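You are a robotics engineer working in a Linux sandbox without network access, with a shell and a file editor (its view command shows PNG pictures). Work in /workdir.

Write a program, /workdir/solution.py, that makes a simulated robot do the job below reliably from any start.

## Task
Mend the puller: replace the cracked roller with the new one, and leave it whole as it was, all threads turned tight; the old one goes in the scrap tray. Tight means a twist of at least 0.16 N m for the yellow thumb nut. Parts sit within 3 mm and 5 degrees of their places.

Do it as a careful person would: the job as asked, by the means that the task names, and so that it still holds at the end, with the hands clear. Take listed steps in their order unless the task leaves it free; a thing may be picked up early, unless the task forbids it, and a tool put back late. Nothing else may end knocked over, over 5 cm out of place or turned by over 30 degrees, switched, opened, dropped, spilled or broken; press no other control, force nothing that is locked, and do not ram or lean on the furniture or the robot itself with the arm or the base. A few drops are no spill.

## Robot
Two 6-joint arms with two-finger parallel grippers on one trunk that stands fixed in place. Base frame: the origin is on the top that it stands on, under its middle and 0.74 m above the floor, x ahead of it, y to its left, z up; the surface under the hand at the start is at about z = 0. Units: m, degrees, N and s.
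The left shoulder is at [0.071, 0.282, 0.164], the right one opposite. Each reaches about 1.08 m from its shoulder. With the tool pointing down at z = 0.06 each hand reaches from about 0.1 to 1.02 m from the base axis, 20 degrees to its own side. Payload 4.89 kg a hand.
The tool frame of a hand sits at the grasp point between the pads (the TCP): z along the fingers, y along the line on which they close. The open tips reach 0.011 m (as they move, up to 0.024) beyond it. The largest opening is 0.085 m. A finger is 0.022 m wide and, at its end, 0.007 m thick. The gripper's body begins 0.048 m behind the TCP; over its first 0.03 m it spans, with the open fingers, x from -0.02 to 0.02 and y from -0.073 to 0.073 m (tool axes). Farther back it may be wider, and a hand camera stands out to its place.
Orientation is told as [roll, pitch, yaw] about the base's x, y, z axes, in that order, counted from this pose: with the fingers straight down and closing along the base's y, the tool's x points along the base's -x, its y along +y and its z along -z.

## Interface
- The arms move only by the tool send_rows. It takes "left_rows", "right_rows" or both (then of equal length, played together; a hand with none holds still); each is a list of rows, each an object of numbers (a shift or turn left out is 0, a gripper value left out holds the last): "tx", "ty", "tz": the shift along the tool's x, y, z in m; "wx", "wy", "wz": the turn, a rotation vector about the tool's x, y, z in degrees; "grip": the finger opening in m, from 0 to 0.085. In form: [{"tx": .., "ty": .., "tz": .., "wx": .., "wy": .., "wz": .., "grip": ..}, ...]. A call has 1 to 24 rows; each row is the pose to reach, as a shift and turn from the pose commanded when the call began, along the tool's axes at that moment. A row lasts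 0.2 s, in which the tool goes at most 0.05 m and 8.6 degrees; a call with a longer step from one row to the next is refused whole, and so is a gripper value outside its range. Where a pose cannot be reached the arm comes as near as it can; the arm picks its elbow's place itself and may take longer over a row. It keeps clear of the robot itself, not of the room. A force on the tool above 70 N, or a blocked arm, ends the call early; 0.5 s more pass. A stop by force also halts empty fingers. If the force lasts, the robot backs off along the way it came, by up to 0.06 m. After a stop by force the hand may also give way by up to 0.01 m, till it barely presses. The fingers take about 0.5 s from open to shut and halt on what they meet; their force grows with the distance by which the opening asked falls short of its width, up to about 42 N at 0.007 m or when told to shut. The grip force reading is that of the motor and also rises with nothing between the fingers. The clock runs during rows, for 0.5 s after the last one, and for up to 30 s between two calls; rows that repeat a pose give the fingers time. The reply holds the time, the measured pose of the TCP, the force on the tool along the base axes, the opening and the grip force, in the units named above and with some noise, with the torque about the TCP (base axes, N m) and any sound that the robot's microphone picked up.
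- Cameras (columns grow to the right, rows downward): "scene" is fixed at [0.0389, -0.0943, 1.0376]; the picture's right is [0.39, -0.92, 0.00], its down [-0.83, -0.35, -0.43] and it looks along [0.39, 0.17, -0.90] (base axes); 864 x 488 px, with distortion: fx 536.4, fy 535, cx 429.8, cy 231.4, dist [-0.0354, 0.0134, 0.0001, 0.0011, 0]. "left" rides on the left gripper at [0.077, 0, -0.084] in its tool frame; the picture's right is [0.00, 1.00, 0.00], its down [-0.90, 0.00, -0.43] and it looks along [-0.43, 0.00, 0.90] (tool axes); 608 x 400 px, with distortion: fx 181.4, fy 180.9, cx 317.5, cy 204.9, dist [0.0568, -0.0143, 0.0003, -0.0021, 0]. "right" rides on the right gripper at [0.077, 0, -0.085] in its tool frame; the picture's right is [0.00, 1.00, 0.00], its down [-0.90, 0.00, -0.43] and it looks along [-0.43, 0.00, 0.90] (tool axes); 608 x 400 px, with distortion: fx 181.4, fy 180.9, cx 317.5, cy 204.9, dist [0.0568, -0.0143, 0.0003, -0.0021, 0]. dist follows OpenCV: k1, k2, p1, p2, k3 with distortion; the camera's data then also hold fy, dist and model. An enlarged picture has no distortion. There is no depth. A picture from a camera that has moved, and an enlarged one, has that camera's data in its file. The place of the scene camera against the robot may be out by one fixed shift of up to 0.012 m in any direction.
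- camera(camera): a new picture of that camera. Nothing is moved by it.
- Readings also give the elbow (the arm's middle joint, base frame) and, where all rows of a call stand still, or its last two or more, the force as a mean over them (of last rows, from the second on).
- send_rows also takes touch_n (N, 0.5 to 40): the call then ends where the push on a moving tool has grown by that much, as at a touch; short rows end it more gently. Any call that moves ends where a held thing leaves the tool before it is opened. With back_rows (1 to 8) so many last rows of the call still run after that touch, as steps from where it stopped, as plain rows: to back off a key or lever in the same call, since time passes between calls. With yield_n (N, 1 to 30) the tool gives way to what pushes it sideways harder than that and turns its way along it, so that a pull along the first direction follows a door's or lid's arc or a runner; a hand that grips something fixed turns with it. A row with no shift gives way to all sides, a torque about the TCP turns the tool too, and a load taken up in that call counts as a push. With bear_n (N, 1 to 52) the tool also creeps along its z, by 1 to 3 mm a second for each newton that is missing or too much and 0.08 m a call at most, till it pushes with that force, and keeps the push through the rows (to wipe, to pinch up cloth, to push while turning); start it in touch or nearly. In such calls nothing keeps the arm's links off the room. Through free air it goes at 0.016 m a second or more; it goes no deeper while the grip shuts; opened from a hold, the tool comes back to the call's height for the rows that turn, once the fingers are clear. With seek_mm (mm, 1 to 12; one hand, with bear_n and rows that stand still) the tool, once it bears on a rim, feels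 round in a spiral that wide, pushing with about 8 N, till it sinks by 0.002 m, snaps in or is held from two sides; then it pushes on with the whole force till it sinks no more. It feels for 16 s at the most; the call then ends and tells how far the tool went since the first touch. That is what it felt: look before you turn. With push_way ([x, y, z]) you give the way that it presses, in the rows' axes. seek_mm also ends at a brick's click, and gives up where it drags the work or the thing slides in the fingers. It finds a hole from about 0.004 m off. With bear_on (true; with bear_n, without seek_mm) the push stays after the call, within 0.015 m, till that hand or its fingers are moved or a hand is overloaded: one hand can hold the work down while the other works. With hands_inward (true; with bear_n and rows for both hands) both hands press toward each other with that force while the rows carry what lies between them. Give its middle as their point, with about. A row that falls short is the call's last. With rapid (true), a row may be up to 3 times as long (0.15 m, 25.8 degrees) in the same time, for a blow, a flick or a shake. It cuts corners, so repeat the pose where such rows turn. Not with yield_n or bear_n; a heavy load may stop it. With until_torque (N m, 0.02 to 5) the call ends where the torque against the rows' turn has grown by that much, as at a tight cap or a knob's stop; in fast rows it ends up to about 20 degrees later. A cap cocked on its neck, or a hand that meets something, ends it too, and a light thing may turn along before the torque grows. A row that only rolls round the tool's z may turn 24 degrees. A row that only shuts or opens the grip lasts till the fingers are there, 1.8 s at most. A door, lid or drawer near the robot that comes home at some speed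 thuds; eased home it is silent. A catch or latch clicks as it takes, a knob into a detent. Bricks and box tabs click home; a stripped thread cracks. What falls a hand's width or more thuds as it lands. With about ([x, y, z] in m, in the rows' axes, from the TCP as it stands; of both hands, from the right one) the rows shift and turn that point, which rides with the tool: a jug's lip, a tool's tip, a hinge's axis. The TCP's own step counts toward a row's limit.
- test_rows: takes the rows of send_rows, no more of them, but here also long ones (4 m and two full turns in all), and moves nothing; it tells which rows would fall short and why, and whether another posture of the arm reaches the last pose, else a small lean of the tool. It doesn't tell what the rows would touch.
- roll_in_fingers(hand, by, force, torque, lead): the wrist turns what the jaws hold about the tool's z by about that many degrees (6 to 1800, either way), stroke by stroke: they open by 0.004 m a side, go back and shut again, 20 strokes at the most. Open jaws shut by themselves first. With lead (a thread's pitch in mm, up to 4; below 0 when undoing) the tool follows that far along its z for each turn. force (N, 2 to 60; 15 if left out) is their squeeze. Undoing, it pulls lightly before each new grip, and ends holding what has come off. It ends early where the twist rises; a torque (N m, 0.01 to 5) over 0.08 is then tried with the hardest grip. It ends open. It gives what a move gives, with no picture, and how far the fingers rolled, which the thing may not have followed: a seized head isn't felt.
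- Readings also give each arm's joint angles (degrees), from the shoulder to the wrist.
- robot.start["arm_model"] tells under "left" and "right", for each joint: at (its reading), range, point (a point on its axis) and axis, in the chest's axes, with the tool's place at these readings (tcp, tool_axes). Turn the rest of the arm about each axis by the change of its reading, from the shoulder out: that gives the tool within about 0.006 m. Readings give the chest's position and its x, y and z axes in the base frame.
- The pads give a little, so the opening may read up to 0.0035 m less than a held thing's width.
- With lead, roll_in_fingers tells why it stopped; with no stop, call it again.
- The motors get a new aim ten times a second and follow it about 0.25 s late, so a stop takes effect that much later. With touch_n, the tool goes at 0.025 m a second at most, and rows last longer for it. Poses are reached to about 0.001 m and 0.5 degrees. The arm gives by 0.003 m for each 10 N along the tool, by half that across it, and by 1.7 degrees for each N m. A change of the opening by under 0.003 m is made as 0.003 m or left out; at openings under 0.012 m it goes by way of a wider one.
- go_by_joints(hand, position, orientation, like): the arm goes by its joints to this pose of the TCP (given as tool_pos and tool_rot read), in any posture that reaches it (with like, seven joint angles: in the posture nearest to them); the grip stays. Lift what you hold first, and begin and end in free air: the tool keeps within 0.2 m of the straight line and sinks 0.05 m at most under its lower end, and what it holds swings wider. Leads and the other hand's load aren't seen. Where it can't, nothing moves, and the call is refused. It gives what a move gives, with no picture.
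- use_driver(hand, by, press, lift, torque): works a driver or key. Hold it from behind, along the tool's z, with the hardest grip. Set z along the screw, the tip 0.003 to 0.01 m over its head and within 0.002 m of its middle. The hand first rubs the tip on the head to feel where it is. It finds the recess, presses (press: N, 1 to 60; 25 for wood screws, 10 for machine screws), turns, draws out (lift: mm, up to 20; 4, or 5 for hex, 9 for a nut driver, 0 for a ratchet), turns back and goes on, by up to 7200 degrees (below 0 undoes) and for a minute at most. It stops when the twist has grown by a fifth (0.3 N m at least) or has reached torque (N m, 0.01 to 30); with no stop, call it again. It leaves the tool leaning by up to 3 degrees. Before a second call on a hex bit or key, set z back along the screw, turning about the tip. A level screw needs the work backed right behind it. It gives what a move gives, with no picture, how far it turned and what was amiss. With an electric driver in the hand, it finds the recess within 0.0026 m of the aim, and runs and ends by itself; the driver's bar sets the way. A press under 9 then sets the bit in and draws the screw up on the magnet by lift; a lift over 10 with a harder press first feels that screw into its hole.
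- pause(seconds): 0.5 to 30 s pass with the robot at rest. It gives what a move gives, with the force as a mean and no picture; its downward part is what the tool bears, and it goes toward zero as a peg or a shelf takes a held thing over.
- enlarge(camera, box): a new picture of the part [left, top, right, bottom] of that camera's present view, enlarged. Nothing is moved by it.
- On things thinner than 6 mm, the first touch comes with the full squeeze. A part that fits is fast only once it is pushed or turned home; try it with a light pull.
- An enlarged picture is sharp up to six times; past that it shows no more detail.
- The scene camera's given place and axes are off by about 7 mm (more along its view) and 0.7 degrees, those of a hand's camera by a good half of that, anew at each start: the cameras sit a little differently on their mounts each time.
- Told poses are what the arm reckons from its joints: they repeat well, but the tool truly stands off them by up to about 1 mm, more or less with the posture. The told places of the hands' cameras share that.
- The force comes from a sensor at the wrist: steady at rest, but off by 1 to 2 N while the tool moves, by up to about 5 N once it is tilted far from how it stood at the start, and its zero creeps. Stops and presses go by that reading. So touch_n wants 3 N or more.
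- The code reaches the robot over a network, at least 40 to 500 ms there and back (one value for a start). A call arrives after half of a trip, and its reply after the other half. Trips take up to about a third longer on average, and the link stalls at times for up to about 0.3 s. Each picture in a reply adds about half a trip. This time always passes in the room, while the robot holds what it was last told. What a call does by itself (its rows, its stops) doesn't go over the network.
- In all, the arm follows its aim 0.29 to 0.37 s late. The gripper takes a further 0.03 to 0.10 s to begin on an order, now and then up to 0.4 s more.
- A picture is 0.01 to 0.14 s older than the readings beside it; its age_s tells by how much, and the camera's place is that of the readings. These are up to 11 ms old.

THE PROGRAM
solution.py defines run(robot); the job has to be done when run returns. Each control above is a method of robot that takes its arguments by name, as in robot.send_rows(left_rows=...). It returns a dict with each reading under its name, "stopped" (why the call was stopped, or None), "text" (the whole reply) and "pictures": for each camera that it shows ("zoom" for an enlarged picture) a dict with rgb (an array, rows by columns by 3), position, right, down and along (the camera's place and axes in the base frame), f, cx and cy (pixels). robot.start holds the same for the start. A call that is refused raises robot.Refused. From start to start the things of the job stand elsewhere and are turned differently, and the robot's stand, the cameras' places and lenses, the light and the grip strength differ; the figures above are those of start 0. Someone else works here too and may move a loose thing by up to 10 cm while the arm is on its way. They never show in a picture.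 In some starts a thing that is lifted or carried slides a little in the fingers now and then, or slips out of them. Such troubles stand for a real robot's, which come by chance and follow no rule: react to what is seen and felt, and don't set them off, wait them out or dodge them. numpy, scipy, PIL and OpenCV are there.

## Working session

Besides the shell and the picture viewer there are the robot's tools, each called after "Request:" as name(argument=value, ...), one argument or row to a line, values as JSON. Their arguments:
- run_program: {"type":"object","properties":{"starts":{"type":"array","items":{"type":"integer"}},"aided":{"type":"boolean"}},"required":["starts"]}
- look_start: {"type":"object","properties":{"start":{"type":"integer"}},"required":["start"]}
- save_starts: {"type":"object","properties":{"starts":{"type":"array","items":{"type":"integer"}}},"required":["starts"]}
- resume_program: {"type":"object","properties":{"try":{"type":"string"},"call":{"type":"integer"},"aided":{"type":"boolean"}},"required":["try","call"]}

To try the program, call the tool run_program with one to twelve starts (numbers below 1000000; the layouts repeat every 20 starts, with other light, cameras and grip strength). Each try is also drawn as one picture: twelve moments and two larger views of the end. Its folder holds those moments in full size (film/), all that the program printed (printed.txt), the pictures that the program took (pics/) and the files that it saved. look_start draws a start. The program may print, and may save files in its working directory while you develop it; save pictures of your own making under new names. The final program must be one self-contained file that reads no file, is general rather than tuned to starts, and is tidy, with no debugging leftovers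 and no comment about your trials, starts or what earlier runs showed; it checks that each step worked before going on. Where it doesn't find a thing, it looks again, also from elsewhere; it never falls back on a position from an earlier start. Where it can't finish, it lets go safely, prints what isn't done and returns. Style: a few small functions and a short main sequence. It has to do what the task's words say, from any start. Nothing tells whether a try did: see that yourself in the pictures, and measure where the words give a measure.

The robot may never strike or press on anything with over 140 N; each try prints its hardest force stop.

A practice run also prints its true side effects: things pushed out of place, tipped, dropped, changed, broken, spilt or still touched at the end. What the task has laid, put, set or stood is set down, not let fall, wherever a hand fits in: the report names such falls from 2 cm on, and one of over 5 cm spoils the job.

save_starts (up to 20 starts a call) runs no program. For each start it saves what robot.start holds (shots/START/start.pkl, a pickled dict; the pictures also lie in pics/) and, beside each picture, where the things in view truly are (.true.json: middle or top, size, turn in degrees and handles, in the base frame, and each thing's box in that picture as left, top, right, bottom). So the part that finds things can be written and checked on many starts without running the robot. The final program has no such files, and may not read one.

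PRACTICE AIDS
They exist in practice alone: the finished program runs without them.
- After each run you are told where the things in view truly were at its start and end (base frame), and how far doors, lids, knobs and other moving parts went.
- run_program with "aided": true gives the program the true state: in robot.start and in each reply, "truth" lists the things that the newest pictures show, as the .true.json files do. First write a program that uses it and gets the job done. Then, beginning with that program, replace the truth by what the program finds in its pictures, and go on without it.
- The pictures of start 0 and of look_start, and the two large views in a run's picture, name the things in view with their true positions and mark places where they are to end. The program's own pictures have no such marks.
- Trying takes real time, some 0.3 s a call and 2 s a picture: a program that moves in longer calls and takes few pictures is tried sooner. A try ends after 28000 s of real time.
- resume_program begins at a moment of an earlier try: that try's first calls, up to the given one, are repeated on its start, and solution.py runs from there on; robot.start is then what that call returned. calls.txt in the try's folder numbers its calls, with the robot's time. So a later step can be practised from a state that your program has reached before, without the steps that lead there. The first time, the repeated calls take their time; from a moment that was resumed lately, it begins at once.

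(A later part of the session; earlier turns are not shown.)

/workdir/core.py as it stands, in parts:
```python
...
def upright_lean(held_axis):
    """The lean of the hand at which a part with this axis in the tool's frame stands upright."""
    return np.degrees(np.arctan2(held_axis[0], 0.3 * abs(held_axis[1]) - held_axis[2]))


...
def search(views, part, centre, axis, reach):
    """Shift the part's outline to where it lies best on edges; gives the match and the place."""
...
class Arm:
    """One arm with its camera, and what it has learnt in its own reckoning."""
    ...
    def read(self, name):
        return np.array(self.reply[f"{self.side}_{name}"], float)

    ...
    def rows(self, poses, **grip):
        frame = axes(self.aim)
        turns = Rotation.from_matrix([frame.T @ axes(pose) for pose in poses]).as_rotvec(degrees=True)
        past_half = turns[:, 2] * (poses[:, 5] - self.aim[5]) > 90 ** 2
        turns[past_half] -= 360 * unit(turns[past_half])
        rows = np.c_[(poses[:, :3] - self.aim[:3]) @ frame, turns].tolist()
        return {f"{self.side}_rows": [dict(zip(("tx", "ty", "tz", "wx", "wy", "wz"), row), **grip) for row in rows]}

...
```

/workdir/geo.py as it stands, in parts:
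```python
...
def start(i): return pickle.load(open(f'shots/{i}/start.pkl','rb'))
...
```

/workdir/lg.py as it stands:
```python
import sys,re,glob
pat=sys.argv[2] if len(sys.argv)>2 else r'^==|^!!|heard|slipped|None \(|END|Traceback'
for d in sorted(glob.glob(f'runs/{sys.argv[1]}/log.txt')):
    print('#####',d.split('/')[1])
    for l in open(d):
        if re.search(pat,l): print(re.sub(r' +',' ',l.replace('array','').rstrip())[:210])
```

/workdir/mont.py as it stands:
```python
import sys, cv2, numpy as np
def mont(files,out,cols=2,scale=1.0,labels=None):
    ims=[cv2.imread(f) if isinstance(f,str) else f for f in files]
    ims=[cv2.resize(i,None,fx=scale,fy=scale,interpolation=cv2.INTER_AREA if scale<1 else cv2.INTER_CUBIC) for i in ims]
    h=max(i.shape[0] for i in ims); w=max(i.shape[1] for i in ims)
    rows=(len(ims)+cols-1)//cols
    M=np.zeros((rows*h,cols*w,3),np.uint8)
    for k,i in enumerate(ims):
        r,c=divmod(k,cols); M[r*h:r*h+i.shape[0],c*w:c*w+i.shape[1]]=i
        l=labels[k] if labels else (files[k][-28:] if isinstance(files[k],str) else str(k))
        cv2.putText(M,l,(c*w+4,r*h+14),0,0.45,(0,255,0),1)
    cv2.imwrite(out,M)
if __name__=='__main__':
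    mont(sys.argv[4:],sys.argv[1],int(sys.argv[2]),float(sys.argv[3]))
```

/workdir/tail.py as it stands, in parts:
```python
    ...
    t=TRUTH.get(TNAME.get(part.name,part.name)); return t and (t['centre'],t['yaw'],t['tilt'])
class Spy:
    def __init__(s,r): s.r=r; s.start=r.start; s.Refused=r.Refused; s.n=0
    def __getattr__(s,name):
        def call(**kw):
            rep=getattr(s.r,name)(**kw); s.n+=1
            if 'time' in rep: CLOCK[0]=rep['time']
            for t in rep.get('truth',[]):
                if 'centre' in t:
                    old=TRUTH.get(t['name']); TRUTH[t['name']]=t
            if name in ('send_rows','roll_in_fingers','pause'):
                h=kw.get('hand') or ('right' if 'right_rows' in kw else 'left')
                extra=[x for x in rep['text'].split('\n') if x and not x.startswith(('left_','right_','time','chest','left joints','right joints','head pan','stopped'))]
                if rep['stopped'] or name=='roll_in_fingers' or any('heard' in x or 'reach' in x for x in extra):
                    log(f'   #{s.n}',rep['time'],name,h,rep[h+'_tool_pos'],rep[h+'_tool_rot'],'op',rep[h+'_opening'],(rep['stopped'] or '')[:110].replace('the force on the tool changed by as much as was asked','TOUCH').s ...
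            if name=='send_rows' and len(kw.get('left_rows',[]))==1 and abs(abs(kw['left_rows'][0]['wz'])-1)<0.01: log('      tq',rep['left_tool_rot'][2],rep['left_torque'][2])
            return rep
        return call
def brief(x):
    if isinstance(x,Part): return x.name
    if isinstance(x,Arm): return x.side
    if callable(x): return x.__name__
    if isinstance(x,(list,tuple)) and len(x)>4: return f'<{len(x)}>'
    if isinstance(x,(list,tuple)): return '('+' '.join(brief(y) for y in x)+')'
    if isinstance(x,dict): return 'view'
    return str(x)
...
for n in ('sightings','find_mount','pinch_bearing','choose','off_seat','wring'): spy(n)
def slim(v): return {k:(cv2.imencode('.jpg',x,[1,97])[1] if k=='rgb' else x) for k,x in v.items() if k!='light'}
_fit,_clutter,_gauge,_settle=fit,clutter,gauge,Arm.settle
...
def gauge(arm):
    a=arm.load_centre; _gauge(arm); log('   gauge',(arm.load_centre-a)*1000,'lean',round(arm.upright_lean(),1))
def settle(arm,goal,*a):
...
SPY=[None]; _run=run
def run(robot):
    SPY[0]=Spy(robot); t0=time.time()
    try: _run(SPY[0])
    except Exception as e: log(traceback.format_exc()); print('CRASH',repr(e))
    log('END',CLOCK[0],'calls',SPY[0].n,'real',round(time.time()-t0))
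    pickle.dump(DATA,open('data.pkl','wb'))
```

View /workdir/v/a.png

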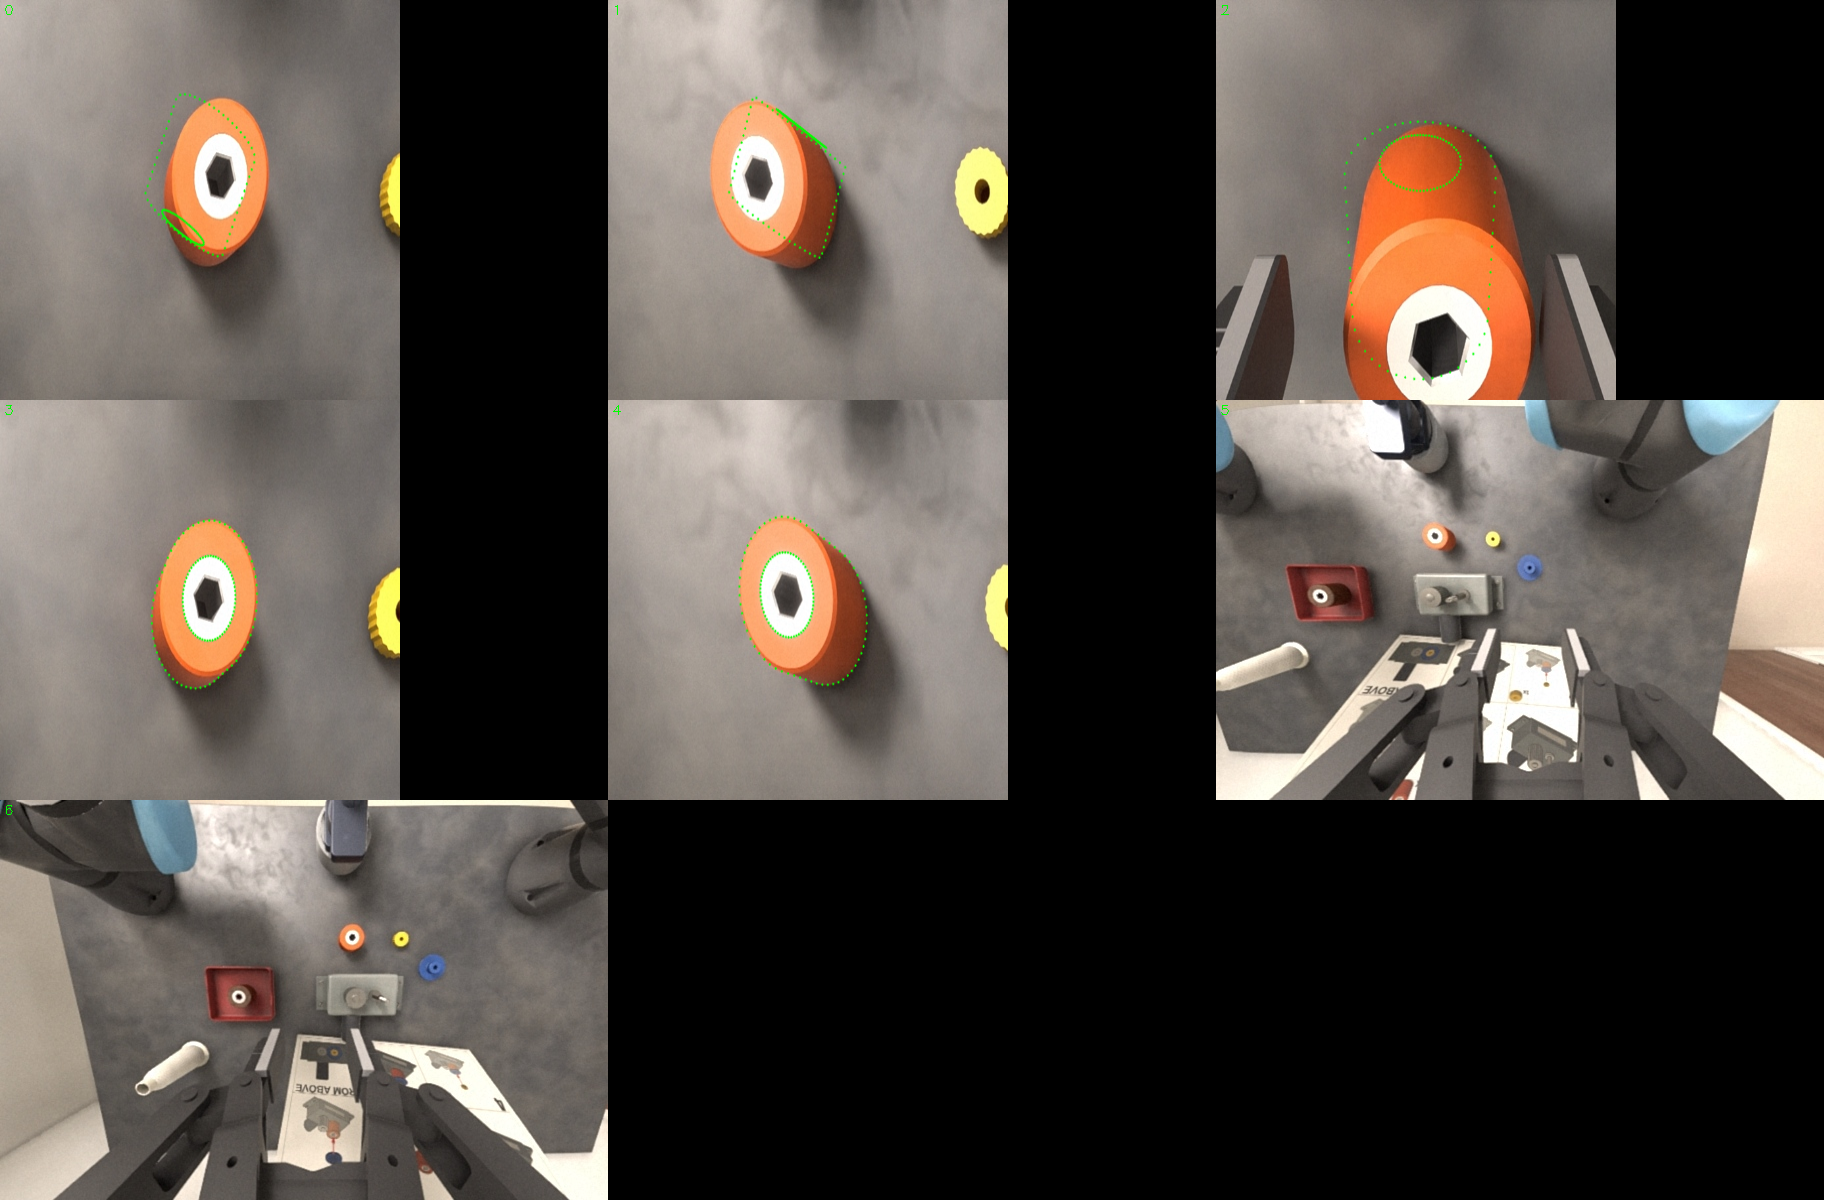

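```bash
cd /workdir && python - <<'E'
s=open('tail.py').read()
s=s.replace("round(arm.upright_lean(),1)","round(upright_lean(arm.load_axis),1)")
s=s.replace("if k!='light'}","if k not in('light','tint')}")
s=s.replace('''            rep=getattr(s.r,name)(**kw); s.n+=1
''','''            dropped=name=='send_rows' and inject(kw)
            rep=getattr(s.r,name)(**kw); s.n+=1
            if dropped:
                rep['text']+='\\nINJECTED left the tool'; rep['stopped']='INJECTED drop'
''')
s=s.replace('''class Spy:''','''DROPS=dict(p={},left=0,when=(0.8,8)); ARMS={}; DUE=[None]; RNG=[None]
_init=Arm.__init__
def init(a,robot,side): _init(a,robot,side); ARMS[side]=a
Arm.__init__=init
def inject(kw):
    side='left' if 'left_rows' in kw else 'right'; rows=kw[side+'_rows']
    if DUE[0] is None or not ARMS[side].load or 'touch_n' in kw or 'bear_n' in kw: return False
    if DUE[0]>=len(rows): DUE[0]-=len(rows); return False
    k=DUE[0]; DUE[0]=None; DROPS['left']-=1
    kw[side+'_rows']=rows[:k]+[dict(r,grip=0.08) for r in rows[k:k+3]]
    return True
_pick=pick
def pick(arm,part):
    DUE[0]=None; _pick(arm,part)
    if DROPS['left']>0 and RNG[0].random()<DROPS['p'].get(part.name,0): DUE[0]=int(RNG[0].uniform(*DROPS['when'])/0.2)
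class Spy:''')
s=s.replace("SPY[0]=Spy(robot); t0","RNG[0]=np.random.default_rng(int(robot.start['pictures']['scene']['rgb'].sum()) if 'scene' in robot.start.get('pictures',{}) else 0)\n    SPY[0]=Spy(robot); t0")
s=s.replace("def brief(x):\n","def brief(x):\n    if isinstance(x,np.ndarray): return str(x.round(4))\n")
open('tail.py','w').write(s)
E
cat core.py tail.py > solution.py && cat >> solution.py <<'E'
DROPS.update(p={'thumb nut':0.5,'guide flange':0.7,'new roller':0.5,'cracked roller':0.5},left=4)
E
python -c "import solution"
```

```text
(no output)
```

Request:
run_program(
  starts=[301,302,304,307,312,313,314,315],
  aided=true,
)

```text
start 301: the program ran to its end; ended at 1517 s after 1021 calls; force stops 0; side effects: wp cone tipped; wp cone was pushed out of place; wp scrap was pushed out of place; picture: runs/053_start301/film.png
truly, at the start (base frame, m): new roller middle [0.373, 0.108, 0.02], turned 21.0 degrees; guide flange middle [0.25, 0.074, 0.098], turned -90.0 degrees; yellow thumb nut middle [0.25, 0.074, 0.114], turned -90.0 degrees; cracked roller middle [0.25, 0.074, 0.07], turned -90.0 degrees; scrap tray top [0.25, -0.22, 0.004], turned 90.0 degrees; leaflet middle [0.54, -0.061, 0.133], turned -89.0 degrees; thread cone middle [0.403, -0.35, 0.068], turned 3.0 degrees
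truly, at the end (base frame, m): new roller middle [0.25, 0.074, 0.07], turned 27.0 degrees; guide flange middle [0.15, 0.174, 0.008], turned -75.0 degrees; yellow thumb nut middle [0.13, 0.074, 0.008], turned 152.0 degrees; cracked roller middle [0.179, 0.215, 0.034], turned -121.0 degrees; scrap tray top [0.173, 0.21, 0.015], turned 171.0 degrees; thread cone middle [0.425, -0.244, 0.024], turned -10.0 degrees; leaflet middle [0.541, -0.06, 0.133], turned -89.0 degrees
transfer: the cracked roller slipped out of the fingers
transfer: the cracked roller found no footing
transfer: the cracked roller found no footing
transfer: the cracked roller has to be stood up first
transfer: the cracked roller has to be stood up first
transfer: the cracked roller slipped out of the fingers
fit_flange: the guide flange isn't to be seen
fit_flange: the guide flange isn't to be seen
fit_flange: the guide flange isn't to be seen
fit_flange: the guide flange isn't to be seen
fit_flange: the guide flange isn't to be seen
fit_flange: the guide flange isn't to be seen
fit_flange: the guide flange isn't to be seen
fit_flange: the guide flange isn't to be seen
fit_flange: the guide flange isn't to be seen
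fit_flange: the guide flange isn't to be seen
fit_flange: the guide flange isn't to be seen
fit_flange: the guide flange isn't to be seen
Not done: fit the flange; screw the nut tight

start 302: the program ran to its end; ended at 1301 s after 918 calls; force stops 0; side effects: none; picture: runs/053_start302/film.png
truly, at the start (base frame, m): new roller middle [0.18, 0.127, 0.02], turned 170.0 degrees; guide flange middle [0.3, 0.024, 0.098], turned -90.0 degrees; yellow thumb nut middle [0.3, 0.024, 0.114], turned -90.0 degrees; cracked roller middle [0.3, 0.024, 0.07], turned -90.0 degrees; scrap tray top [0.3, -0.27, 0.004], turned 90.0 degrees; leaflet middle [0.546, 0.106, 0.133], turned -80.0 degrees; thread cone middle [0.453, -0.4, 0.068], turned 3.0 degrees; scrap tray middle [0.3, -0.27, 0.015], turned -90.0 degrees
truly, at the end (base frame, m): new roller middle [0.3, 0.024, 0.07], turned 144.0 degrees; guide flange middle [0.3, 0.024, 0.098], turned -91.0 degrees; yellow thumb nut middle [0.3, 0.024, 0.114], turned 5.0 degrees; cracked roller middle [0.298, -0.27, 0.024], turned -30.0 degrees; scrap tray top [0.3, -0.27, 0.004], turned 90.0 degrees; thread cone middle [0.453, -0.4, 0.068], turned 3.0 degrees; leaflet middle [0.546, 0.106, 0.133], turned -80.0 degrees; scrap tray middle [0.3, -0.27, 0.015], turned -90.0 degrees
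fit_roller: the new roller is no longer where it was
fasten: the thumb nut slipped out of the fingers
fasten: the thumb nut has to be stood up first
fasten: the thumb nut is no longer where it was
fasten: the thumb nut is no longer where it was
fasten: the thumb nut is no longer where it was
fasten: the thumb nut is no longer where it was
fasten: the thumb nut has to be stood up first
fasten: the thumb nut has to be stood up first
fasten: the thumb nut slipped out of the fingers

start 304: the program ran to its end; ended at 1512 s after 1255 calls; force stops 0; side effects: none; picture: runs/053_start304/film.png
truly, at the start (base frame, m): new roller middle [0.244, 0.246, 0.02], turned 52.0 degrees; guide flange middle [0.3, 0.074, 0.098], turned -90.0 degrees; yellow thumb nut middle [0.3, 0.074, 0.114], turned -90.0 degrees; cracked roller middle [0.3, 0.074, 0.07], turned -90.0 degrees; scrap tray top [0.3, -0.22, 0.004], turned 90.0 degrees; leaflet middle [0.564, -0.008, 0.133], turned -106.0 degrees; thread cone middle [0.453, -0.35, 0.068], turned 3.0 degrees; scrap tray middle [0.3, -0.22, 0.015], turned -90.0 degrees
truly, at the end (base frame, m): new roller middle [0.3, 0.074, 0.07], turned 27.0 degrees; guide flange middle [0.3, 0.074, 0.098], turned -90.0 degrees; yellow thumb nut middle [0.722, 0.668, 0.008], turned 133.0 degrees; cracked roller middle [0.299, -0.222, 0.024], turned -150.0 degrees; scrap tray top [0.3, -0.22, 0.004], turned 90.0 degrees; thread cone middle [0.453, -0.35, 0.068], turned 3.0 degrees; leaflet middle [0.564, -0.008, 0.133], turned -106.0 degrees; scrap tray middle [0.3, -0.22, 0.015], turned -90.0 degrees
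fit_roller: the new roller slipped out of the fingers
fasten: the thumb nut slipped out of the fingers
fasten: the thumb nut isn't to be seen
fasten: the thumb nut isn't to be seen
fasten: the thumb nut isn't to be seen
fasten: the thumb nut isn't to be seen
fasten: the thumb nut isn't to be seen
fasten: the thumb nut isn't to be seen
fasten: the thumb nut isn't to be seen
fasten: the thumb nut isn't to be seen
fasten: the thumb nut isn't to be seen
fasten: the thumb nut isn't to be seen
fasten: the thumb nut isn't to be seen
Not done: screw the nut tight

start 307: the program ran to its end; ended at 827 s after 540 calls; force stops 0; side effects: none; picture: runs/053_start307/film.png
truly, at the start (base frame, m): new roller middle [0.333, 0.173, 0.02], turned -170.0 degrees; guide flange middle [0.25, 0.074, 0.098], turned -90.0 degrees; yellow thumb nut middle [0.25, 0.074, 0.114], turned -90.0 degrees; cracked roller middle [0.25, 0.074, 0.07], turned -90.0 degrees; scrap tray top [0.25, -0.22, 0.004], turned 90.0 degrees; leaflet middle [0.494, 0.081, 0.133], turned -85.0 degrees; thread cone middle [0.403, -0.35, 0.068], turned 3.0 degrees; scrap tray middle [0.25, -0.22, 0.015], turned -90.0 degrees
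truly, at the end (base frame, m): new roller middle [0.25, 0.074, 0.07], turned 84.0 degrees; guide flange middle [0.25, 0.074, 0.098], turned -90.0 degrees; yellow thumb nut middle [0.25, 0.074, 0.114], turned 99.0 degrees; cracked roller middle [0.249, -0.223, 0.024], turned -165.0 degrees; scrap tray top [0.25, -0.22, 0.004], turned 90.0 degrees; thread cone middle [0.403, -0.35, 0.068], turned 3.0 degrees; leaflet middle [0.494, 0.081, 0.133], turned -85.0 degrees
fit_roller: the new roller slipped out of the fingers

start 312: the program ran to its end; ended at 1401 s after 984 calls; force stops 2, the hardest at 314 N; side effects: none; picture: runs/053_start312/film.png
truly, at the start (base frame, m): new roller middle [0.356, 0.154, 0.02], turned 98.0 degrees; guide flange middle [0.25, 0.124, 0.098], turned -90.0 degrees; yellow thumb nut middle [0.25, 0.124, 0.114], turned -90.0 degrees; cracked roller middle [0.25, 0.124, 0.07], turned -90.0 degrees; scrap tray top [0.25, -0.17, 0.004], turned 90.0 degrees; leaflet middle [0.55, 0.163, 0.133], turned -94.0 degrees; thread cone middle [0.403, -0.3, 0.068], turned 3.0 degrees
truly, at the end (base frame, m): new roller middle [0.25, 0.124, 0.07], turned 30.0 degrees; guide flange middle [0.25, 0.124, 0.098], turned -96.0 degrees; yellow thumb nut middle [0.131, 0.124, 0.008], turned 135.0 degrees; cracked roller middle [0.252, -0.168, 0.024], turned -45.0 degrees; scrap tray top [0.25, -0.17, 0.004], turned 90.0 degrees; leaflet middle [0.55, 0.163, 0.133], turned -94.0 degrees; thread cone middle [0.403, -0.3, 0.068], turned 3.0 degrees
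fit_roller: the new roller is no longer where it was
fit_roller: the new roller slipped out of the fingers
fasten: the thumb nut slipped out of the fingers
fasten: the thumb nut is no longer where it was
fasten: the thumb nut has to be stood up first
fasten: the left arm was held up
fasten: the thumb nut slipped out of the fingers
fasten: the left arm was held up
fasten: something is in the way beside the thumb nut
fasten: something is in the way beside the thumb nut
fasten: the thumb nut has to be stood up first
fasten: the thumb nut has to be stood up first
fasten: the thumb nut slipped out of the fingers
fasten: the nut didn't draw tight
Not done: screw the nut tight

start 313: the program ran to its end; ended at 1386 s after 822 calls; force stops 0; side effects: none; picture: runs/053_start313/film.png
truly, at the start (base frame, m): new roller middle [0.214, 0.107, 0.02], turned 37.0 degrees; guide flange middle [0.3, 0.124, 0.098], turned -90.0 degrees; yellow thumb nut middle [0.3, 0.124, 0.114], turned -90.0 degrees; cracked roller middle [0.3, 0.124, 0.07], turned -90.0 degrees; scrap tray top [0.3, -0.17, 0.004], turned 90.0 degrees; leaflet middle [0.551, 0.053, 0.133], turned -85.0 degrees; thread cone middle [0.453, -0.3, 0.068], turned 3.0 degrees; scrap tray middle [0.3, -0.17, 0.015], turned -90.0 degrees
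truly, at the end (base frame, m): new roller middle [0.3, 0.124, 0.07], turned -95.0 degrees; guide flange middle [0.3, 0.124, 0.098], turned -90.0 degrees; yellow thumb nut middle [0.3, 0.124, 0.114], turned -54.0 degrees; cracked roller middle [0.305, -0.168, 0.024], turned -135.0 degrees; scrap tray top [0.3, -0.17, 0.004], turned 90.0 degrees; thread cone middle [0.453, -0.3, 0.068], turned 3.0 degrees; leaflet middle [0.551, 0.053, 0.133], turned -85.0 degrees
transfer: the thumb nut slipped out of the fingers
transfer: the thumb nut is no longer where it was
transfer: the thumb nut is no longer where it was
fit_roller: something is in the way beside the new roller
fit_flange: the guide flange slipped out of the fingers
fasten: the thumb nut has to be stood up first
fasten: the thumb nut slipped out of the fingers

start 314: the program ran to its end; ended at 1795 s after 993 calls; force stops 0; side effects: none; picture: runs/053_start314/film.png
truly, at the start (base frame, m): new roller middle [0.307, 0.069, 0.02], turned 44.0 degrees; guide flange middle [0.2, 0.024, 0.098], turned -90.0 degrees; yellow thumb nut middle [0.2, 0.024, 0.114], turned -90.0 degrees; cracked roller middle [0.2, 0.024, 0.07], turned -90.0 degrees; scrap tray top [0.2, -0.27, 0.004], turned 90.0 degrees; leaflet middle [0.503, 0.061, 0.133], turned -86.0 degrees; thread cone middle [0.353, -0.4, 0.068], turned 3.0 degrees
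truly, at the end (base frame, m): new roller middle [0.2, 0.024, 0.07], turned 85.0 degrees; guide flange middle [0.2, 0.024, 0.098], turned 125.0 degrees; yellow thumb nut middle [0.2, 0.024, 0.114], turned -161.0 degrees; cracked roller middle [0.201, -0.274, 0.024], turned -120.0 degrees; scrap tray top [0.201, -0.27, 0.004], turned 90.0 degrees; leaflet middle [0.503, 0.061, 0.133], turned -86.0 degrees; thread cone middle [0.353, -0.4, 0.068], turned 3.0 degrees
transfer: the thumb nut slipped out of the fingers
fit_flange: the guide flange slipped out of the fingers
fit_flange: the guide flange slipped out of the fingers
fit_flange: the guide flange has to be stood up first
fit_flange: the guide flange is no longer where it was
fit_flange: the guide flange slipped out of the fingers
fasten: the thumb nut has to be stood up first
fasten: the nut didn't draw tight

start 315: the program ran to its end; ended at 850 s after 570 calls; force stops 0; side effects: none; picture: runs/053_start315/film.png
truly, at the start (base frame, m): new roller middle [0.334, 0.258, 0.02], turned -11.0 degrees; guide flange middle [0.3, 0.074, 0.098], turned -90.0 degrees; yellow thumb nut middle [0.3, 0.074, 0.114], turned -90.0 degrees; cracked roller middle [0.3, 0.074, 0.07], turned -90.0 degrees; scrap tray top [0.3, -0.22, 0.004], turned 90.0 degrees; leaflet middle [0.547, 0.006, 0.133], turned -106.0 degrees; thread cone middle [0.453, -0.35, 0.068], turned 3.0 degrees; scrap tray middle [0.3, -0.22, 0.015], turned -90.0 degrees
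truly, at the end (base frame, m): new roller middle [0.3, 0.074, 0.07], turned 24.0 degrees; guide flange middle [0.3, 0.074, 0.098], turned -90.0 degrees; yellow thumb nut middle [0.3, 0.074, 0.114], turned 99.0 degrees; cracked roller middle [0.304, -0.222, 0.024], turned 143.0 degrees; scrap tray top [0.301, -0.223, 0.004], turned 88.0 degrees; thread cone middle [0.453, -0.35, 0.068], turned 3.0 degrees; leaflet middle [0.547, 0.006, 0.133], turned -106.0 degrees; scrap tray middle [0.301, -0.223, 0.015], turned -92.0 degrees
transfer: the cracked roller slipped out of the fingers
```

```bash
cd /workdir; python lg.py 053_start301 '.' | sed -n '22,75p' | cut -c1-230
```

```text
 sightings (view view) guide flange -> ([0.25 0.072 0.084])
 fit 22 guide flange 2 guess [0.2501 0.0743 0.098 ] -> (([0.2502, 0.0744, 0.0982]), ([ 0.01, -0. , 1. ]), 0.35) ([0.25, 0.074, 0.098], -90.0, 0) 4.8
 choose left guide flange [0.2502 0.0744 0.0982] <8> cost -> [ 0.2502 0.0744 0.1197 0. 0. -90. ]
 fit 23 guide flange 1 guess [0.2502 0.0744 0.0982] -> (([0.2503, 0.0745, 0.0982]), ([ 0.01, -0. , 1. ]), 0.37) ([0.25, 0.074, 0.098], -90.0, 0) 0.0
== #207 432.0 lay left [0.1501 0.1743 0. ]
 choose left guide flange [0.1501 0.1743 0. ] <42> <lambda> -> [ 0.15 0.1743 0.0297 0. -0.2172 -75. ]
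 #213 443.4 send_rows left [0.1504, 0.1743, 0.0294] [0.0, -0.1, -75.3] op 0.0247 stopped in row 17 (left hand): TOUCH []
== #218 452.9 pick right cracked roller
 sightings (view view) cracked roller -> ([0.376 0.108 0.018] [0.244 0.078 0.06 ] [0.466 0.078 0.054])
 fit 25 cracked roller 2 guess [0.2501 0.0749 0.07 ] -> (([0.2498, 0.0749, 0.0694]), ([0.01, 0. , 1. ]), 0.5) ([0.25, 0.074, 0.07], -90.0, 0) 1.9
 choose right cracked roller [0.2498 0.0749 0.0694] <8> cost -> [ 0.2498 0.0749 0.0874 0. 0. 90. ]
 fit 26 cracked roller 1 guess [0.2498 0.0749 0.0694] -> (([0.2498, 0.0748, 0.0694]), ([0.01, 0. , 1. ]), 0.46) ([0.25, 0.074, 0.07], -90.0, 0) 0.0
== #246 489.8 scrap right
 sightings (view view) scrap tray 0.02 -> ([ 0.25 -0.222 0.016])
 sightings (view) scrap tray 0.02 -> ([ 0.25 -0.216 0.016])
== #251 496.6 lay right [ 0.25 -0.216 0.004]
 choose right cracked roller [ 0.25 -0.216 0.004] <42> <lambda> -> [ 0.2499 -0.216 0.0422 0. -0.2043 30. ]
 #254 499.9 send_rows right [0.2496, -0.1956, 0.1796] [0.0, -0.1, 60.3] op 0.0801 INJECTED drop ['heard: thud', 'INJECTED left the tool']
!! lay the cracked roller slipped out of the fingers
!! scrap the cracked roller slipped out of the fingers
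== #254 499.9 pick right cracked roller
 sightings (view view) cracked roller -> ([0.376 0.108 0.018] [ 0.256 -0.18 0.036] [0.466 0.078 0.054])
 fit 28 cracked roller 2 guess [0.2498 0.0749 0.0694] -> None ([0.257, -0.18, 0.024], -99.0, 0) 2.5
 fit 29 cracked roller 2 guess [0.376 0.108 0.018] -> (([0.3733, 0.1091, 0.0198]), ([ 0., -0., 1.]), 0.57) ([0.257, -0.18, 0.024], -99.0, 0) 2.1
 fit 30 cracked roller 2 guess [ 0.256 -0.18 0.036] -> (([ 0.2577, -0.1786, 0.0234]), ([-0. , -0.02, 1. ]), 0.5) ([0.257, -0.18, 0.024], -99.0, 0) 2.3
 choose right cracked roller [ 0.2577 -0.1786 0.0234] <84> cost -> [ 0.2577 -0.1786 0.0414 0. 0. 0. ]
 fit 31 cracked roller 1 guess [ 0.2577 -0.1786 0.0234] -> (([ 0.258 , -0.1786, 0.0234]), ([-0. , -0.02, 1. ]), 0.56) ([0.257, -0.18, 0.024], -99.0, 0) 0.0
== #303 567.3 scrap right
 sightings (view view) scrap tray 0.02 -> ([ 0.25 -0.234 0.016])
 sightings (view) scrap tray 0.02 -> ([ 0.322 -0.36 0.016] [ 0.292 -0.24 0.016] [ 0.532 -0.24 0.016])
== #308 573.7 lay right [ 0.322 -0.36 0.004]
 choose right cracked roller [ 0.322 -0.36 0.004] <42> <lambda> -> [ 0.322 -0.36 0.0426 0. 0.1405 45. ]
 #313 581.6 send_rows right [0.322, -0.3611, 0.0771] [-0.1, 0.4, 44.7] op 0.0512 stopped in row 8 (right hand): TOUCH []
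!! lay the cracked roller found no footing
!! scrap the cracked roller found no footing
== #315 581.6 lay right [0.3101 0.2149 0. ]
 choose right cracked roller [0.3101 0.2149 0. ] <42> <lambda> -> [ 0.3101 0.215 0.0386 0. 0.1405 105. ]
 #321 593.6 send_rows right [0.3082, 0.2153, 0.077] [0.1, 0.5, 105.2] op 0.0512 stopped in row 7 (right hand): TOUCH []
!! lay the cracked roller found no footing
== #323 593.6 lay right [ 0.1301 -0.0251 0. ]
 choose right cracked roller [ 0.1301 -0.0251 0. ] <42> <lambda> -> [ 0.1301 -0.025 0.0386 0. 0.1405 45. ]
 #329 606.2 send_rows right [0.1301, -0.0255, 0.046] [0.2, 0.0, 45.0] op 0.0491 stopped in row 14 (right hand): TOUCH []
== #330 607.7 pick right cracked roller
 sightings (view view) cracked roller -> ([0.376 0.108 0.018] [ 0.136 -0.018 0.024] [0.472 0.084 0.048])
 fit 33 cracked roller 2 guess [ 0.1301 -0.0255 0.028 ] -> (([ 0.1358, -0.0149, 0.024 ]), ([0.75, 0.66, 0.01]), 0.3) ([0.136, -0.016, 0.025], -49.0, 90) 1.9
 choose right cracked roller [ 0.1358 -0.0149 0.024 ] <24> cost -> [ 0.1358 -0.0149 0.0375 0. 0. 41.2844]
 fit 34 cracked roller 1 guess [ 0.1358 -0.0149 0.024 ] -> (([ 0.136 , -0.0148, 0.024 ]), ([0.75, 0.66, 0.01]), 0.36) ([0.136, -0.016, 0.025], -49.0, 90) 0.0
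== #361 645.5 lay right [0.3301 0.2149 0. ]
 choose right cracked roller [0.3301 0.2149 0. ] <42> <lambda> -> [ 0.3301 0.2236 0.0423 0. -40. -90. ]
 #375 665.3 send_rows right [0.3302, 0.2288, 0.0433] [0.0, -37.7, -90.1] op 0.0497 stopped in row 17 (right hand): TOUCH []
== #376 666.7 pick right cracked roller
 sightings (view view) cracked roller -> ([0.376 0.108 0.018] [0.328 0.21 0.018] [0.322 0.09 0.132] [0.466 0.078 0.054])
 fit 36 cracked roller 2 guess [0.3302 0.2205 0.0326] -> (([0.3261, 0.2031, 0.0251]), ([0.13, 0.99, 0. ]), 0.4) ([0.326, 0.202, 0.025], 172.0, 90) 2.2
 choose right cracked roller [0.3261 0.2031 0.0251] <18> cost -> [ 0.3271 0.2108 0.0414 0. -40. -97.5734]
```

View /workdir/runs/053_start301/film.png

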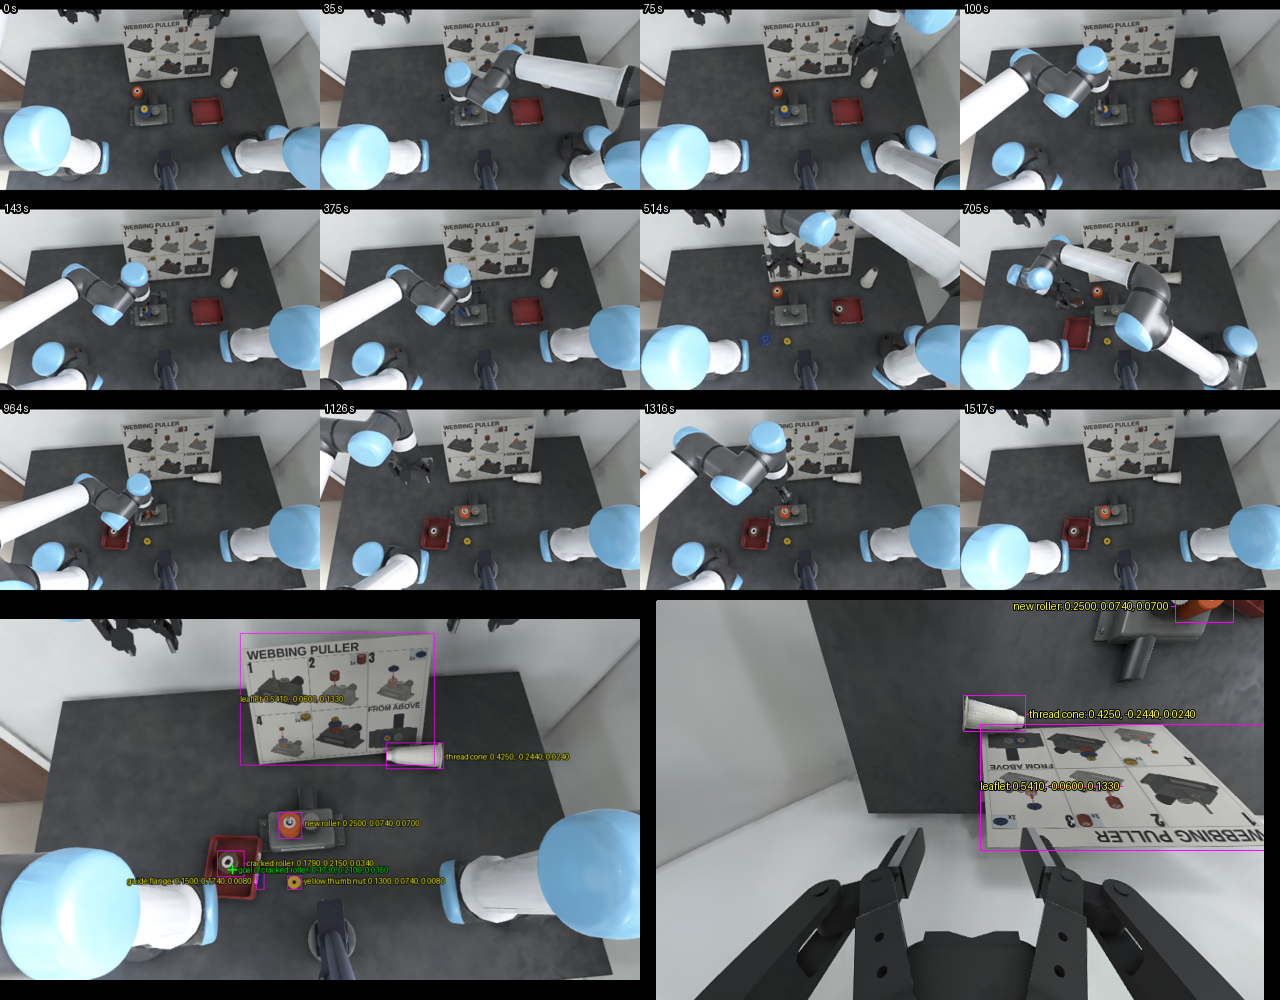

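```bash
cd /workdir && cat > lg.py <<'E'
import sys,re,glob
pat=sys.argv[2] if len(sys.argv)>2 else r'^==|^!!|heard|slipped|None \(|END|Traceback'
t0,t1=(map(float,sys.argv[3:5]) if len(sys.argv)>4 else (0,1e9))
for d in sorted(glob.glob(f'runs/{sys.argv[1]}/log.txt')):
    print('#####',d.split('/')[1]); t=0
    for l in open(d):
        m=re.search(r'#\d+ ([\d.]+)',l)
        if m: t=float(m.group(1))
        if t0<=t<=t1 and re.search(pat,l):
            l=l.replace('array','').replace('send_rows ','').replace('(view view) ','').replace('stopped in row','row').replace(' (left hand)','').replace(' (right hand)','').replace('<lambda> ','').replace("'INJECTED left the tool'",'').replace('thumb ','').replace('guide ','').replace(' roller','')
            l=re.sub(r'(\d\.\d{3})\d',r'\1',l); l=re.sub(r'[(),]','',l); l=re.sub(r'\b0\.(\d)',r'.\1',l)
            print(re.sub(r' +',' ',l.rstrip()).replace('[ ','[').replace(' ]',']')[:190])
E
python lg.py 053_start312 'fit|choose|#|!!|tq|wring|off_seat' 780 1400 | grep -v '^ tq'
```

```text
##### 053_start312
 #669 784.4 left [.193 .177 .072] [1.5 -40.8 -135.9] op .047 row 3: the force on the tool passed its limit at 70 N the readings are from after the ['stops so far: 2 the hardest at 314 N']
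!! pick the left arm was held up
!! fasten the left arm was held up
== #669 784.4 fasten left
== #669 784.4 pick left nut
 fit 68 nut 2 guess [.186 .171 .007] -> [.186 .171 .007] [-.02 -.01 -1.] .42 [.187 .172 .008] -142.0 180 3.6
 choose left nut [.186 .171 .007] <126> cost -> [.183 .165 .026 0. -40. 60.]
 fit 69 nut 1 guess [.186 .171 .007] -> [.187 .172 .007] [-.02 -.01 -1.] .45 [.187 .172 .008] -142.0 180 .0
 #706 815.9 left [.181 .165 .068] [-.7 -40.6 59.4] op .047 row 2: TOUCH ['stops so far: 2 the hardest at 314 N']
!! pick something is in the way beside the nut
!! fasten something is in the way beside the nut
== #706 815.9 fasten left
== #706 815.9 pick left nut
 fit 71 nut 2 guess [.186 .171 .007] -> [.186 .171 .007] [-.02 -.01 -1.] .42 [.187 .172 .008] -142.0 180 4.0
 choose left nut [.186 .171 .007] <126> cost -> [.179 .169 .026 0. -40. 15.]
 fit 72 nut 1 guess [.186 .171 .007] -> [.187 .171 .007] [-.02 -.01 -1.] .42 [.187 .172 .008] -142.0 180 .0
 #747 844.2 left [.181 .169 .059] [.3 -39.4 15.5] op .048 row 4: TOUCH ['stops so far: 2 the hardest at 314 N']
!! pick something is in the way beside the nut
!! fasten something is in the way beside the nut
== #747 844.2 fasten left
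== #747 844.2 pick left nut
 fit 74 nut 2 guess [.186 .171 .007] -> [.186 .171 .007] [-.01 -.01 -1.] .41 [.187 .172 .008] -142.0 180 3.6
 choose left nut [.186 .171 .007] <126> cost -> [.186 .171 .023 0. 0. -15.]
 fit 75 nut 1 guess [.186 .171 .007] -> [.186 .171 .007] [-.01 -.01 -1.] .48 [.187 .172 .008] -142.0 180 .0
!! fasten the nut has to be stood up first
== #791 872.9 fasten left
== #793 872.9 lay left [.130 .103 0.]
 choose left nut [.130 .103 0.] <42> -> [.130 .088 .020 0. 75. -90.]
 #800 885.8 left [.130 .088 .029] [-.7 75.0 -90.7] op .029 row 14: TOUCH ['stops so far: 2 the hardest at 314 N']
== #801 886.9 pick left nut
 fit 77 nut 2 guess [.130 .103 .025] -> [.123 .100 .013] [.07 1. 0.] .27 [.122 .101 .015] 176.0 90 3.8
 choose left nut [.123 .100 .013] <18> cost -> [.123 .100 .029 0. 0. -94.036]
 fit 78 nut 1 guess [.123 .100 .013] -> [.123 .1 .013] [.07 1. 0.] .59 [.122 .101 .015] 176.0 90 .0
!! fasten the nut has to be stood up first
== #832 919.3 fasten left
== #834 919.3 lay left [.370 .183 0.]
 choose left nut [.370 .183 0.] <42> -> [.370 .198 .021 0. 63. 90.]
 #839 928.1 left [.332 .183 .180] [.1 16.8 61.6] op .079 INJECTED drop ['heard: thud' 'stops so far: 2 the hardest at 314 N']
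!! lay the nut slipped out of the fingers
!! fasten the nut slipped out of the fingers
== #839 928.1 fasten left
== #839 928.1 pick left nut
 fit 80 nut 2 guess [.123 .100 .013] -> None [.432 .229 .008] -8.0 0 3.4
 fit 81 nut 2 guess [.43 .228 .012] -> [.432 .229 .008] [-.01 -0. 1.] .49 [.432 .229 .008] -8.0 0 3.6
 choose left nut [.432 .229 .008] <84> cost -> [.432 .229 .027 0. 0. 0.]
 fit 82 nut 1 guess [.432 .229 .008] -> [.432 .229 .008] [-.01 -0. 1.] .62 [.432 .229 .008] -8.0 0 .0
== #877 964.5 thread_on left
 choose left nut [.250 .123 .122] [.250 .123 .141 0. .484 -90.] [.250 .124 .141 0. .484 90.] -> [.250 .123 .141 0. .484 -90.]
 fit 83 nut 1 guess [.250 .123 .161] -> [.250 .122 .159] [.01 .01 1.] .52 [.25 .123 .16] -99.0 0 .1
 choose left nut [.250 .123 .122] [.250 .124 .142 0. 1.197 -90.] [.250 .123 .142 0. 1.197 90.] -> [.250 .124 .142 0. 1.197 -90.]
 #890 976.4 left [.250 .124 .141] [.0 1.1 -89.9] op .029 row 6: TOUCH ['stops so far: 2 the hardest at 314 N']
 #895 1044.0 roll_in_fingers left [.250 .124 .136] [.6 .6 170.2] op .044 ['stops so far: 2 the hardest at 314 N' 'fingers rolled: 1000.0' 'strokes: 7']
 #896 1106.5 roll_in_fingers left [.249 .123 .134] [.2 .0 170.4] op .044 ['stops so far: 2 the hardest at 314 N' 'fingers rolled: 900.0' 'strokes: 6']
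 #897 1142.4 roll_in_fingers left [.250 .123 .134] [-.6 -.3 -54.4] op .043 the twist at the wrist rose to the torque asked for ['stops so far: 2 the hardest at 314 N' 'fingers rolled: 267.0'
 fit 84 nut 1 guess [.250 .123 .114] -> [.250 .123 .114] [-0. 0. 1.] .57 [.25 .124 .114] -103.0 0 .0
 off_seat left nut -> [.000 -0. 0.]
 wring left -1 40 .28 -> .34
 wring left 1 5 inf -> .02
 wring left -1 7 .28 -> .03
== #916 1159.2 pick left nut
 fit 86 nut 2 guess [.250 .123 .121] -> [.250 .124 .113] [.01 -0. 1.] .54 [.25 .124 .114] -106.0 0 3.4
 choose left nut [.250 .124 .113] <8> cost -> [.250 .124 .132 0. 0. -90.]
 fit 87 nut 1 guess [.250 .124 .113] -> [.250 .123 .113] [.01 -0. 1.] .56 [.25 .124 .114] -106.0 0 .0
 #945 1253.5 roll_in_fingers left [.249 .124 .136] [-.4 -.2 119.8] op .044 ['stops so far: 2 the hardest at 314 N' 'fingers rolled: -930.0' 'strokes: 6']
 #946 1316.3 roll_in_fingers left [.250 .124 .139] [.7 -.4 119.8] op .044 ['stops so far: 2 the hardest at 314 N' 'fingers rolled: -720.0' 'strokes: 5']
 #947 1362.8 roll_in_fingers left [.25 .123 .146] [-.1 .5 119.9] op .028 it has come off its thread and is still held ['stops so far: 2 the hardest at 314 N' 'fingers rolled: -540.0' 'stroke
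== #950 1363.7 lay left [.130 .123 0.]
 choose left nut [.130 .123 0.] <42> -> [.130 .123 .027 0. -.018 -30.]
 #956 1374.8 left [.131 .123 .027] [.0 .1 -29.8] op .028 row 16: TOUCH ['stops so far: 2 the hardest at 314 N']
== #957 1375.8 centre_flange left
 fit 88 flange 1 guess [.250 .123 .098] -> [.251 .124 .098] [-0. 0. 1.] .28 [.251 .124 .098] -96.0 0 .0
 off_seat left flange -> [.000 .000 -0.]
 fit 89 flange 1 guess [.250 .123 .098] -> [.250 .124 .098] [-0. 0. 1.] .3 [.25 .124 .098] -96.0 0 .0
 off_seat left flange -> [-0. .000 0.]
 fit 90 flange 1 guess [.250 .123 .098] -> [.250 .123 .098] [-0. 0. 1.] .34 [.25 .124 .098] -96.0 0 .0
 off_seat left flange -> [-.000 0. -0.]
!! fasten the nut didn't draw tight
```

```bash
cd /workdir && python lg.py 053_start312 'fit|choose|#|!!' 660 784 | grep -v '^ tq'; grep -n "^66[3-9]\b\|^#66[3-9]" runs/053_start312/calls.txt | cut -c1-250; sed -n 650,672p runs/053_start312/calls.txt | cut -c1-200; python lg.py 053_start312 'off_seat left guide|wring' 
```

```text
##### 053_start312
== #537 663.5 thread_on left
 choose left nut [.250 .123 .122] [.250 .124 .141 0. -2.545 -90.] [.250 .123 .141 0. -2.545 90.] -> [.250 .124 .141 0. -2.545 -90.]
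 #540 666.5 left [.130 .124 .179] [.2 -.4 -29.8] op .080 INJECTED drop ['heard: thud']
!! thread_on the nut slipped out of the fingers
!! fasten the nut slipped out of the fingers
== #540 666.5 fasten left
== #540 666.5 pick left nut
 fit 58 nut 2 guess [.130 .124 .007] -> None [.131 .125 .008] 149.0 1 3.1
 fit 59 nut 2 guess [.112 -.006 .006] -> [.113 -.003 .006] [0. .01 -1.] .46 [.131 .125 .008] 149.0 1 3.3
 choose left nut [.113 -.003 .006] <126> cost -> [.113 -.003 .022 0. 0. -150.]
 fit 60 nut 1 guess [.113 -.003 .006] -> None [.131 .125 .008] 149.0 1 .0
!! pick the nut is no longer where it was
!! fasten the nut is no longer where it was
== #579 701.8 fasten left
== #579 701.8 pick left nut
 fit 62 nut 2 guess [.113 -.003 .006] -> [.113 -.003 .007] [.01 .01 -1.] .46 [.131 .125 .008] 149.0 1 5.9
 choose left nut [.113 -.003 .007] <126> cost -> [.113 -.003 .023 0. 0. -45.]
 fit 63 nut 1 guess [.113 -.003 .007] -> [.114 -.004 .007] [.01 .01 -1.] .45 [.131 .125 .008] 149.0 1 .0
!! fasten the nut has to be stood up first
== #611 733.0 fasten left
== #613 733.0 lay left [.130 .123 0.]
 choose left nut [.130 .123 0.] <42> -> [.141 .135 .020 0. 75. 45.]
 #625 743.6 left [.141 .135 .086] [-10.6 71.5 35.8] op .029 row 3: the force on the tool passed its limit at 314 N the readings are from after the ['stops so far: 1 the hardest at 314 N']
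!! lay the left arm was held up
!! fasten the left arm was held up
== #625 743.6 fasten left
== #627 743.6 lay left [.370 .183 0.]
 choose left nut [.370 .183 0.] <42> -> [.370 .199 .020 0. 75. 90.]
 #631 745.8 left [.142 .135 .152] [-7.3 72.5 38.9] op .079 INJECTED drop ['stops so far: 1 the hardest at 314 N']
!! lay the nut slipped out of the fingers
!! fasten the nut slipped out of the fingers
== #631 745.8 fasten left
== #631 745.8 pick left nut
 fit 65 nut 2 guess [.113 -.003 .007] -> None [.187 .172 .008] -142.0 180 4.1
 fit 66 nut 2 guess [.184 .174 .006] -> [.186 .171 .007] [0. 0. -1.] .41 [.187 .172 .008] -142.0 180 6.3
 choose left nut [.186 .171 .007] <126> cost -> [.192 .177 .026 0. -40. -135.]
663:663 774.8 s test_rows
664:664 775.8 s send_rows
665:665 775.9 s test_rows
666:666 778.7 s send_rows
667:667 781.6 s send_rows
668:668 782.9 s send_rows
669:669 784.4 s send_rows
650 760.4 s enlarge
651 764.1 s test_rows
652 766.2 s send_rows
653 767.3 s pause
654 767.3 s camera
655 767.4 s enlarge
656 767.5 s test_rows
657 769.6 s send_rows
658 770.6 s pause
659 770.7 s camera
660 770.8 s enlarge
661 774.6 s test_rows
662 774.7 s test_rows
663 774.8 s test_rows
664 775.8 s send_rows
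665 775.9 s test_rows
666 778.7 s send_rows
667 781.6 s send_rows
668 782.9 s send_rows
669 784.4 s send_rows
670 784.5 s test_rows
671 785.8 s send_rows
672 787.0 s send_rows
##### 053_start312
 off_seat left flange -> [-.000 .000 0.]
 off_seat left flange -> [-.000 -.000 0.]
 off_seat left flange -> [.000 -.000 0.]
 off_seat left flange -> [0. -.000 -0.]
 off_seat left flange -> [-0. 0. -0.]
 off_seat left flange -> [.000 .000 0.]
 off_seat left flange -> [-.000 .000 0.]
 off_seat left flange -> [-.000 .000 -0.]
 wring left -1 40 .28 -> .34
 wring left 1 5 inf -> .02
 wring left -1 7 .28 -> .03
 off_seat left flange -> [.000 .000 -0.]
 off_seat left flange -> [-0. .000 0.]
 off_seat left flange -> [-.000 0. -0.]
```

```bash
cd /workdir && ls runs/053_start312/film; python - <<'E'
from mont import mont
import glob,cv2
fs=sorted(glob.glob('runs/053_start312/film/*.png'))
print(cv2.imread(fs[0]).shape)
sel=[f for f in fs if 700<int(f.split('_')[-1][:-5])<900]
mont(sel,'v/a.png',2,1.0)
E
```

```text
00_0s.png
01_25s.png
02_49s.png
03_86s.png
04_113s.png
05_322s.png
06_402s.png
07_498s.png
08_613s.png
09_844s.png
10_1106s.png
11_1401s.png
(400, 640, 3)
```

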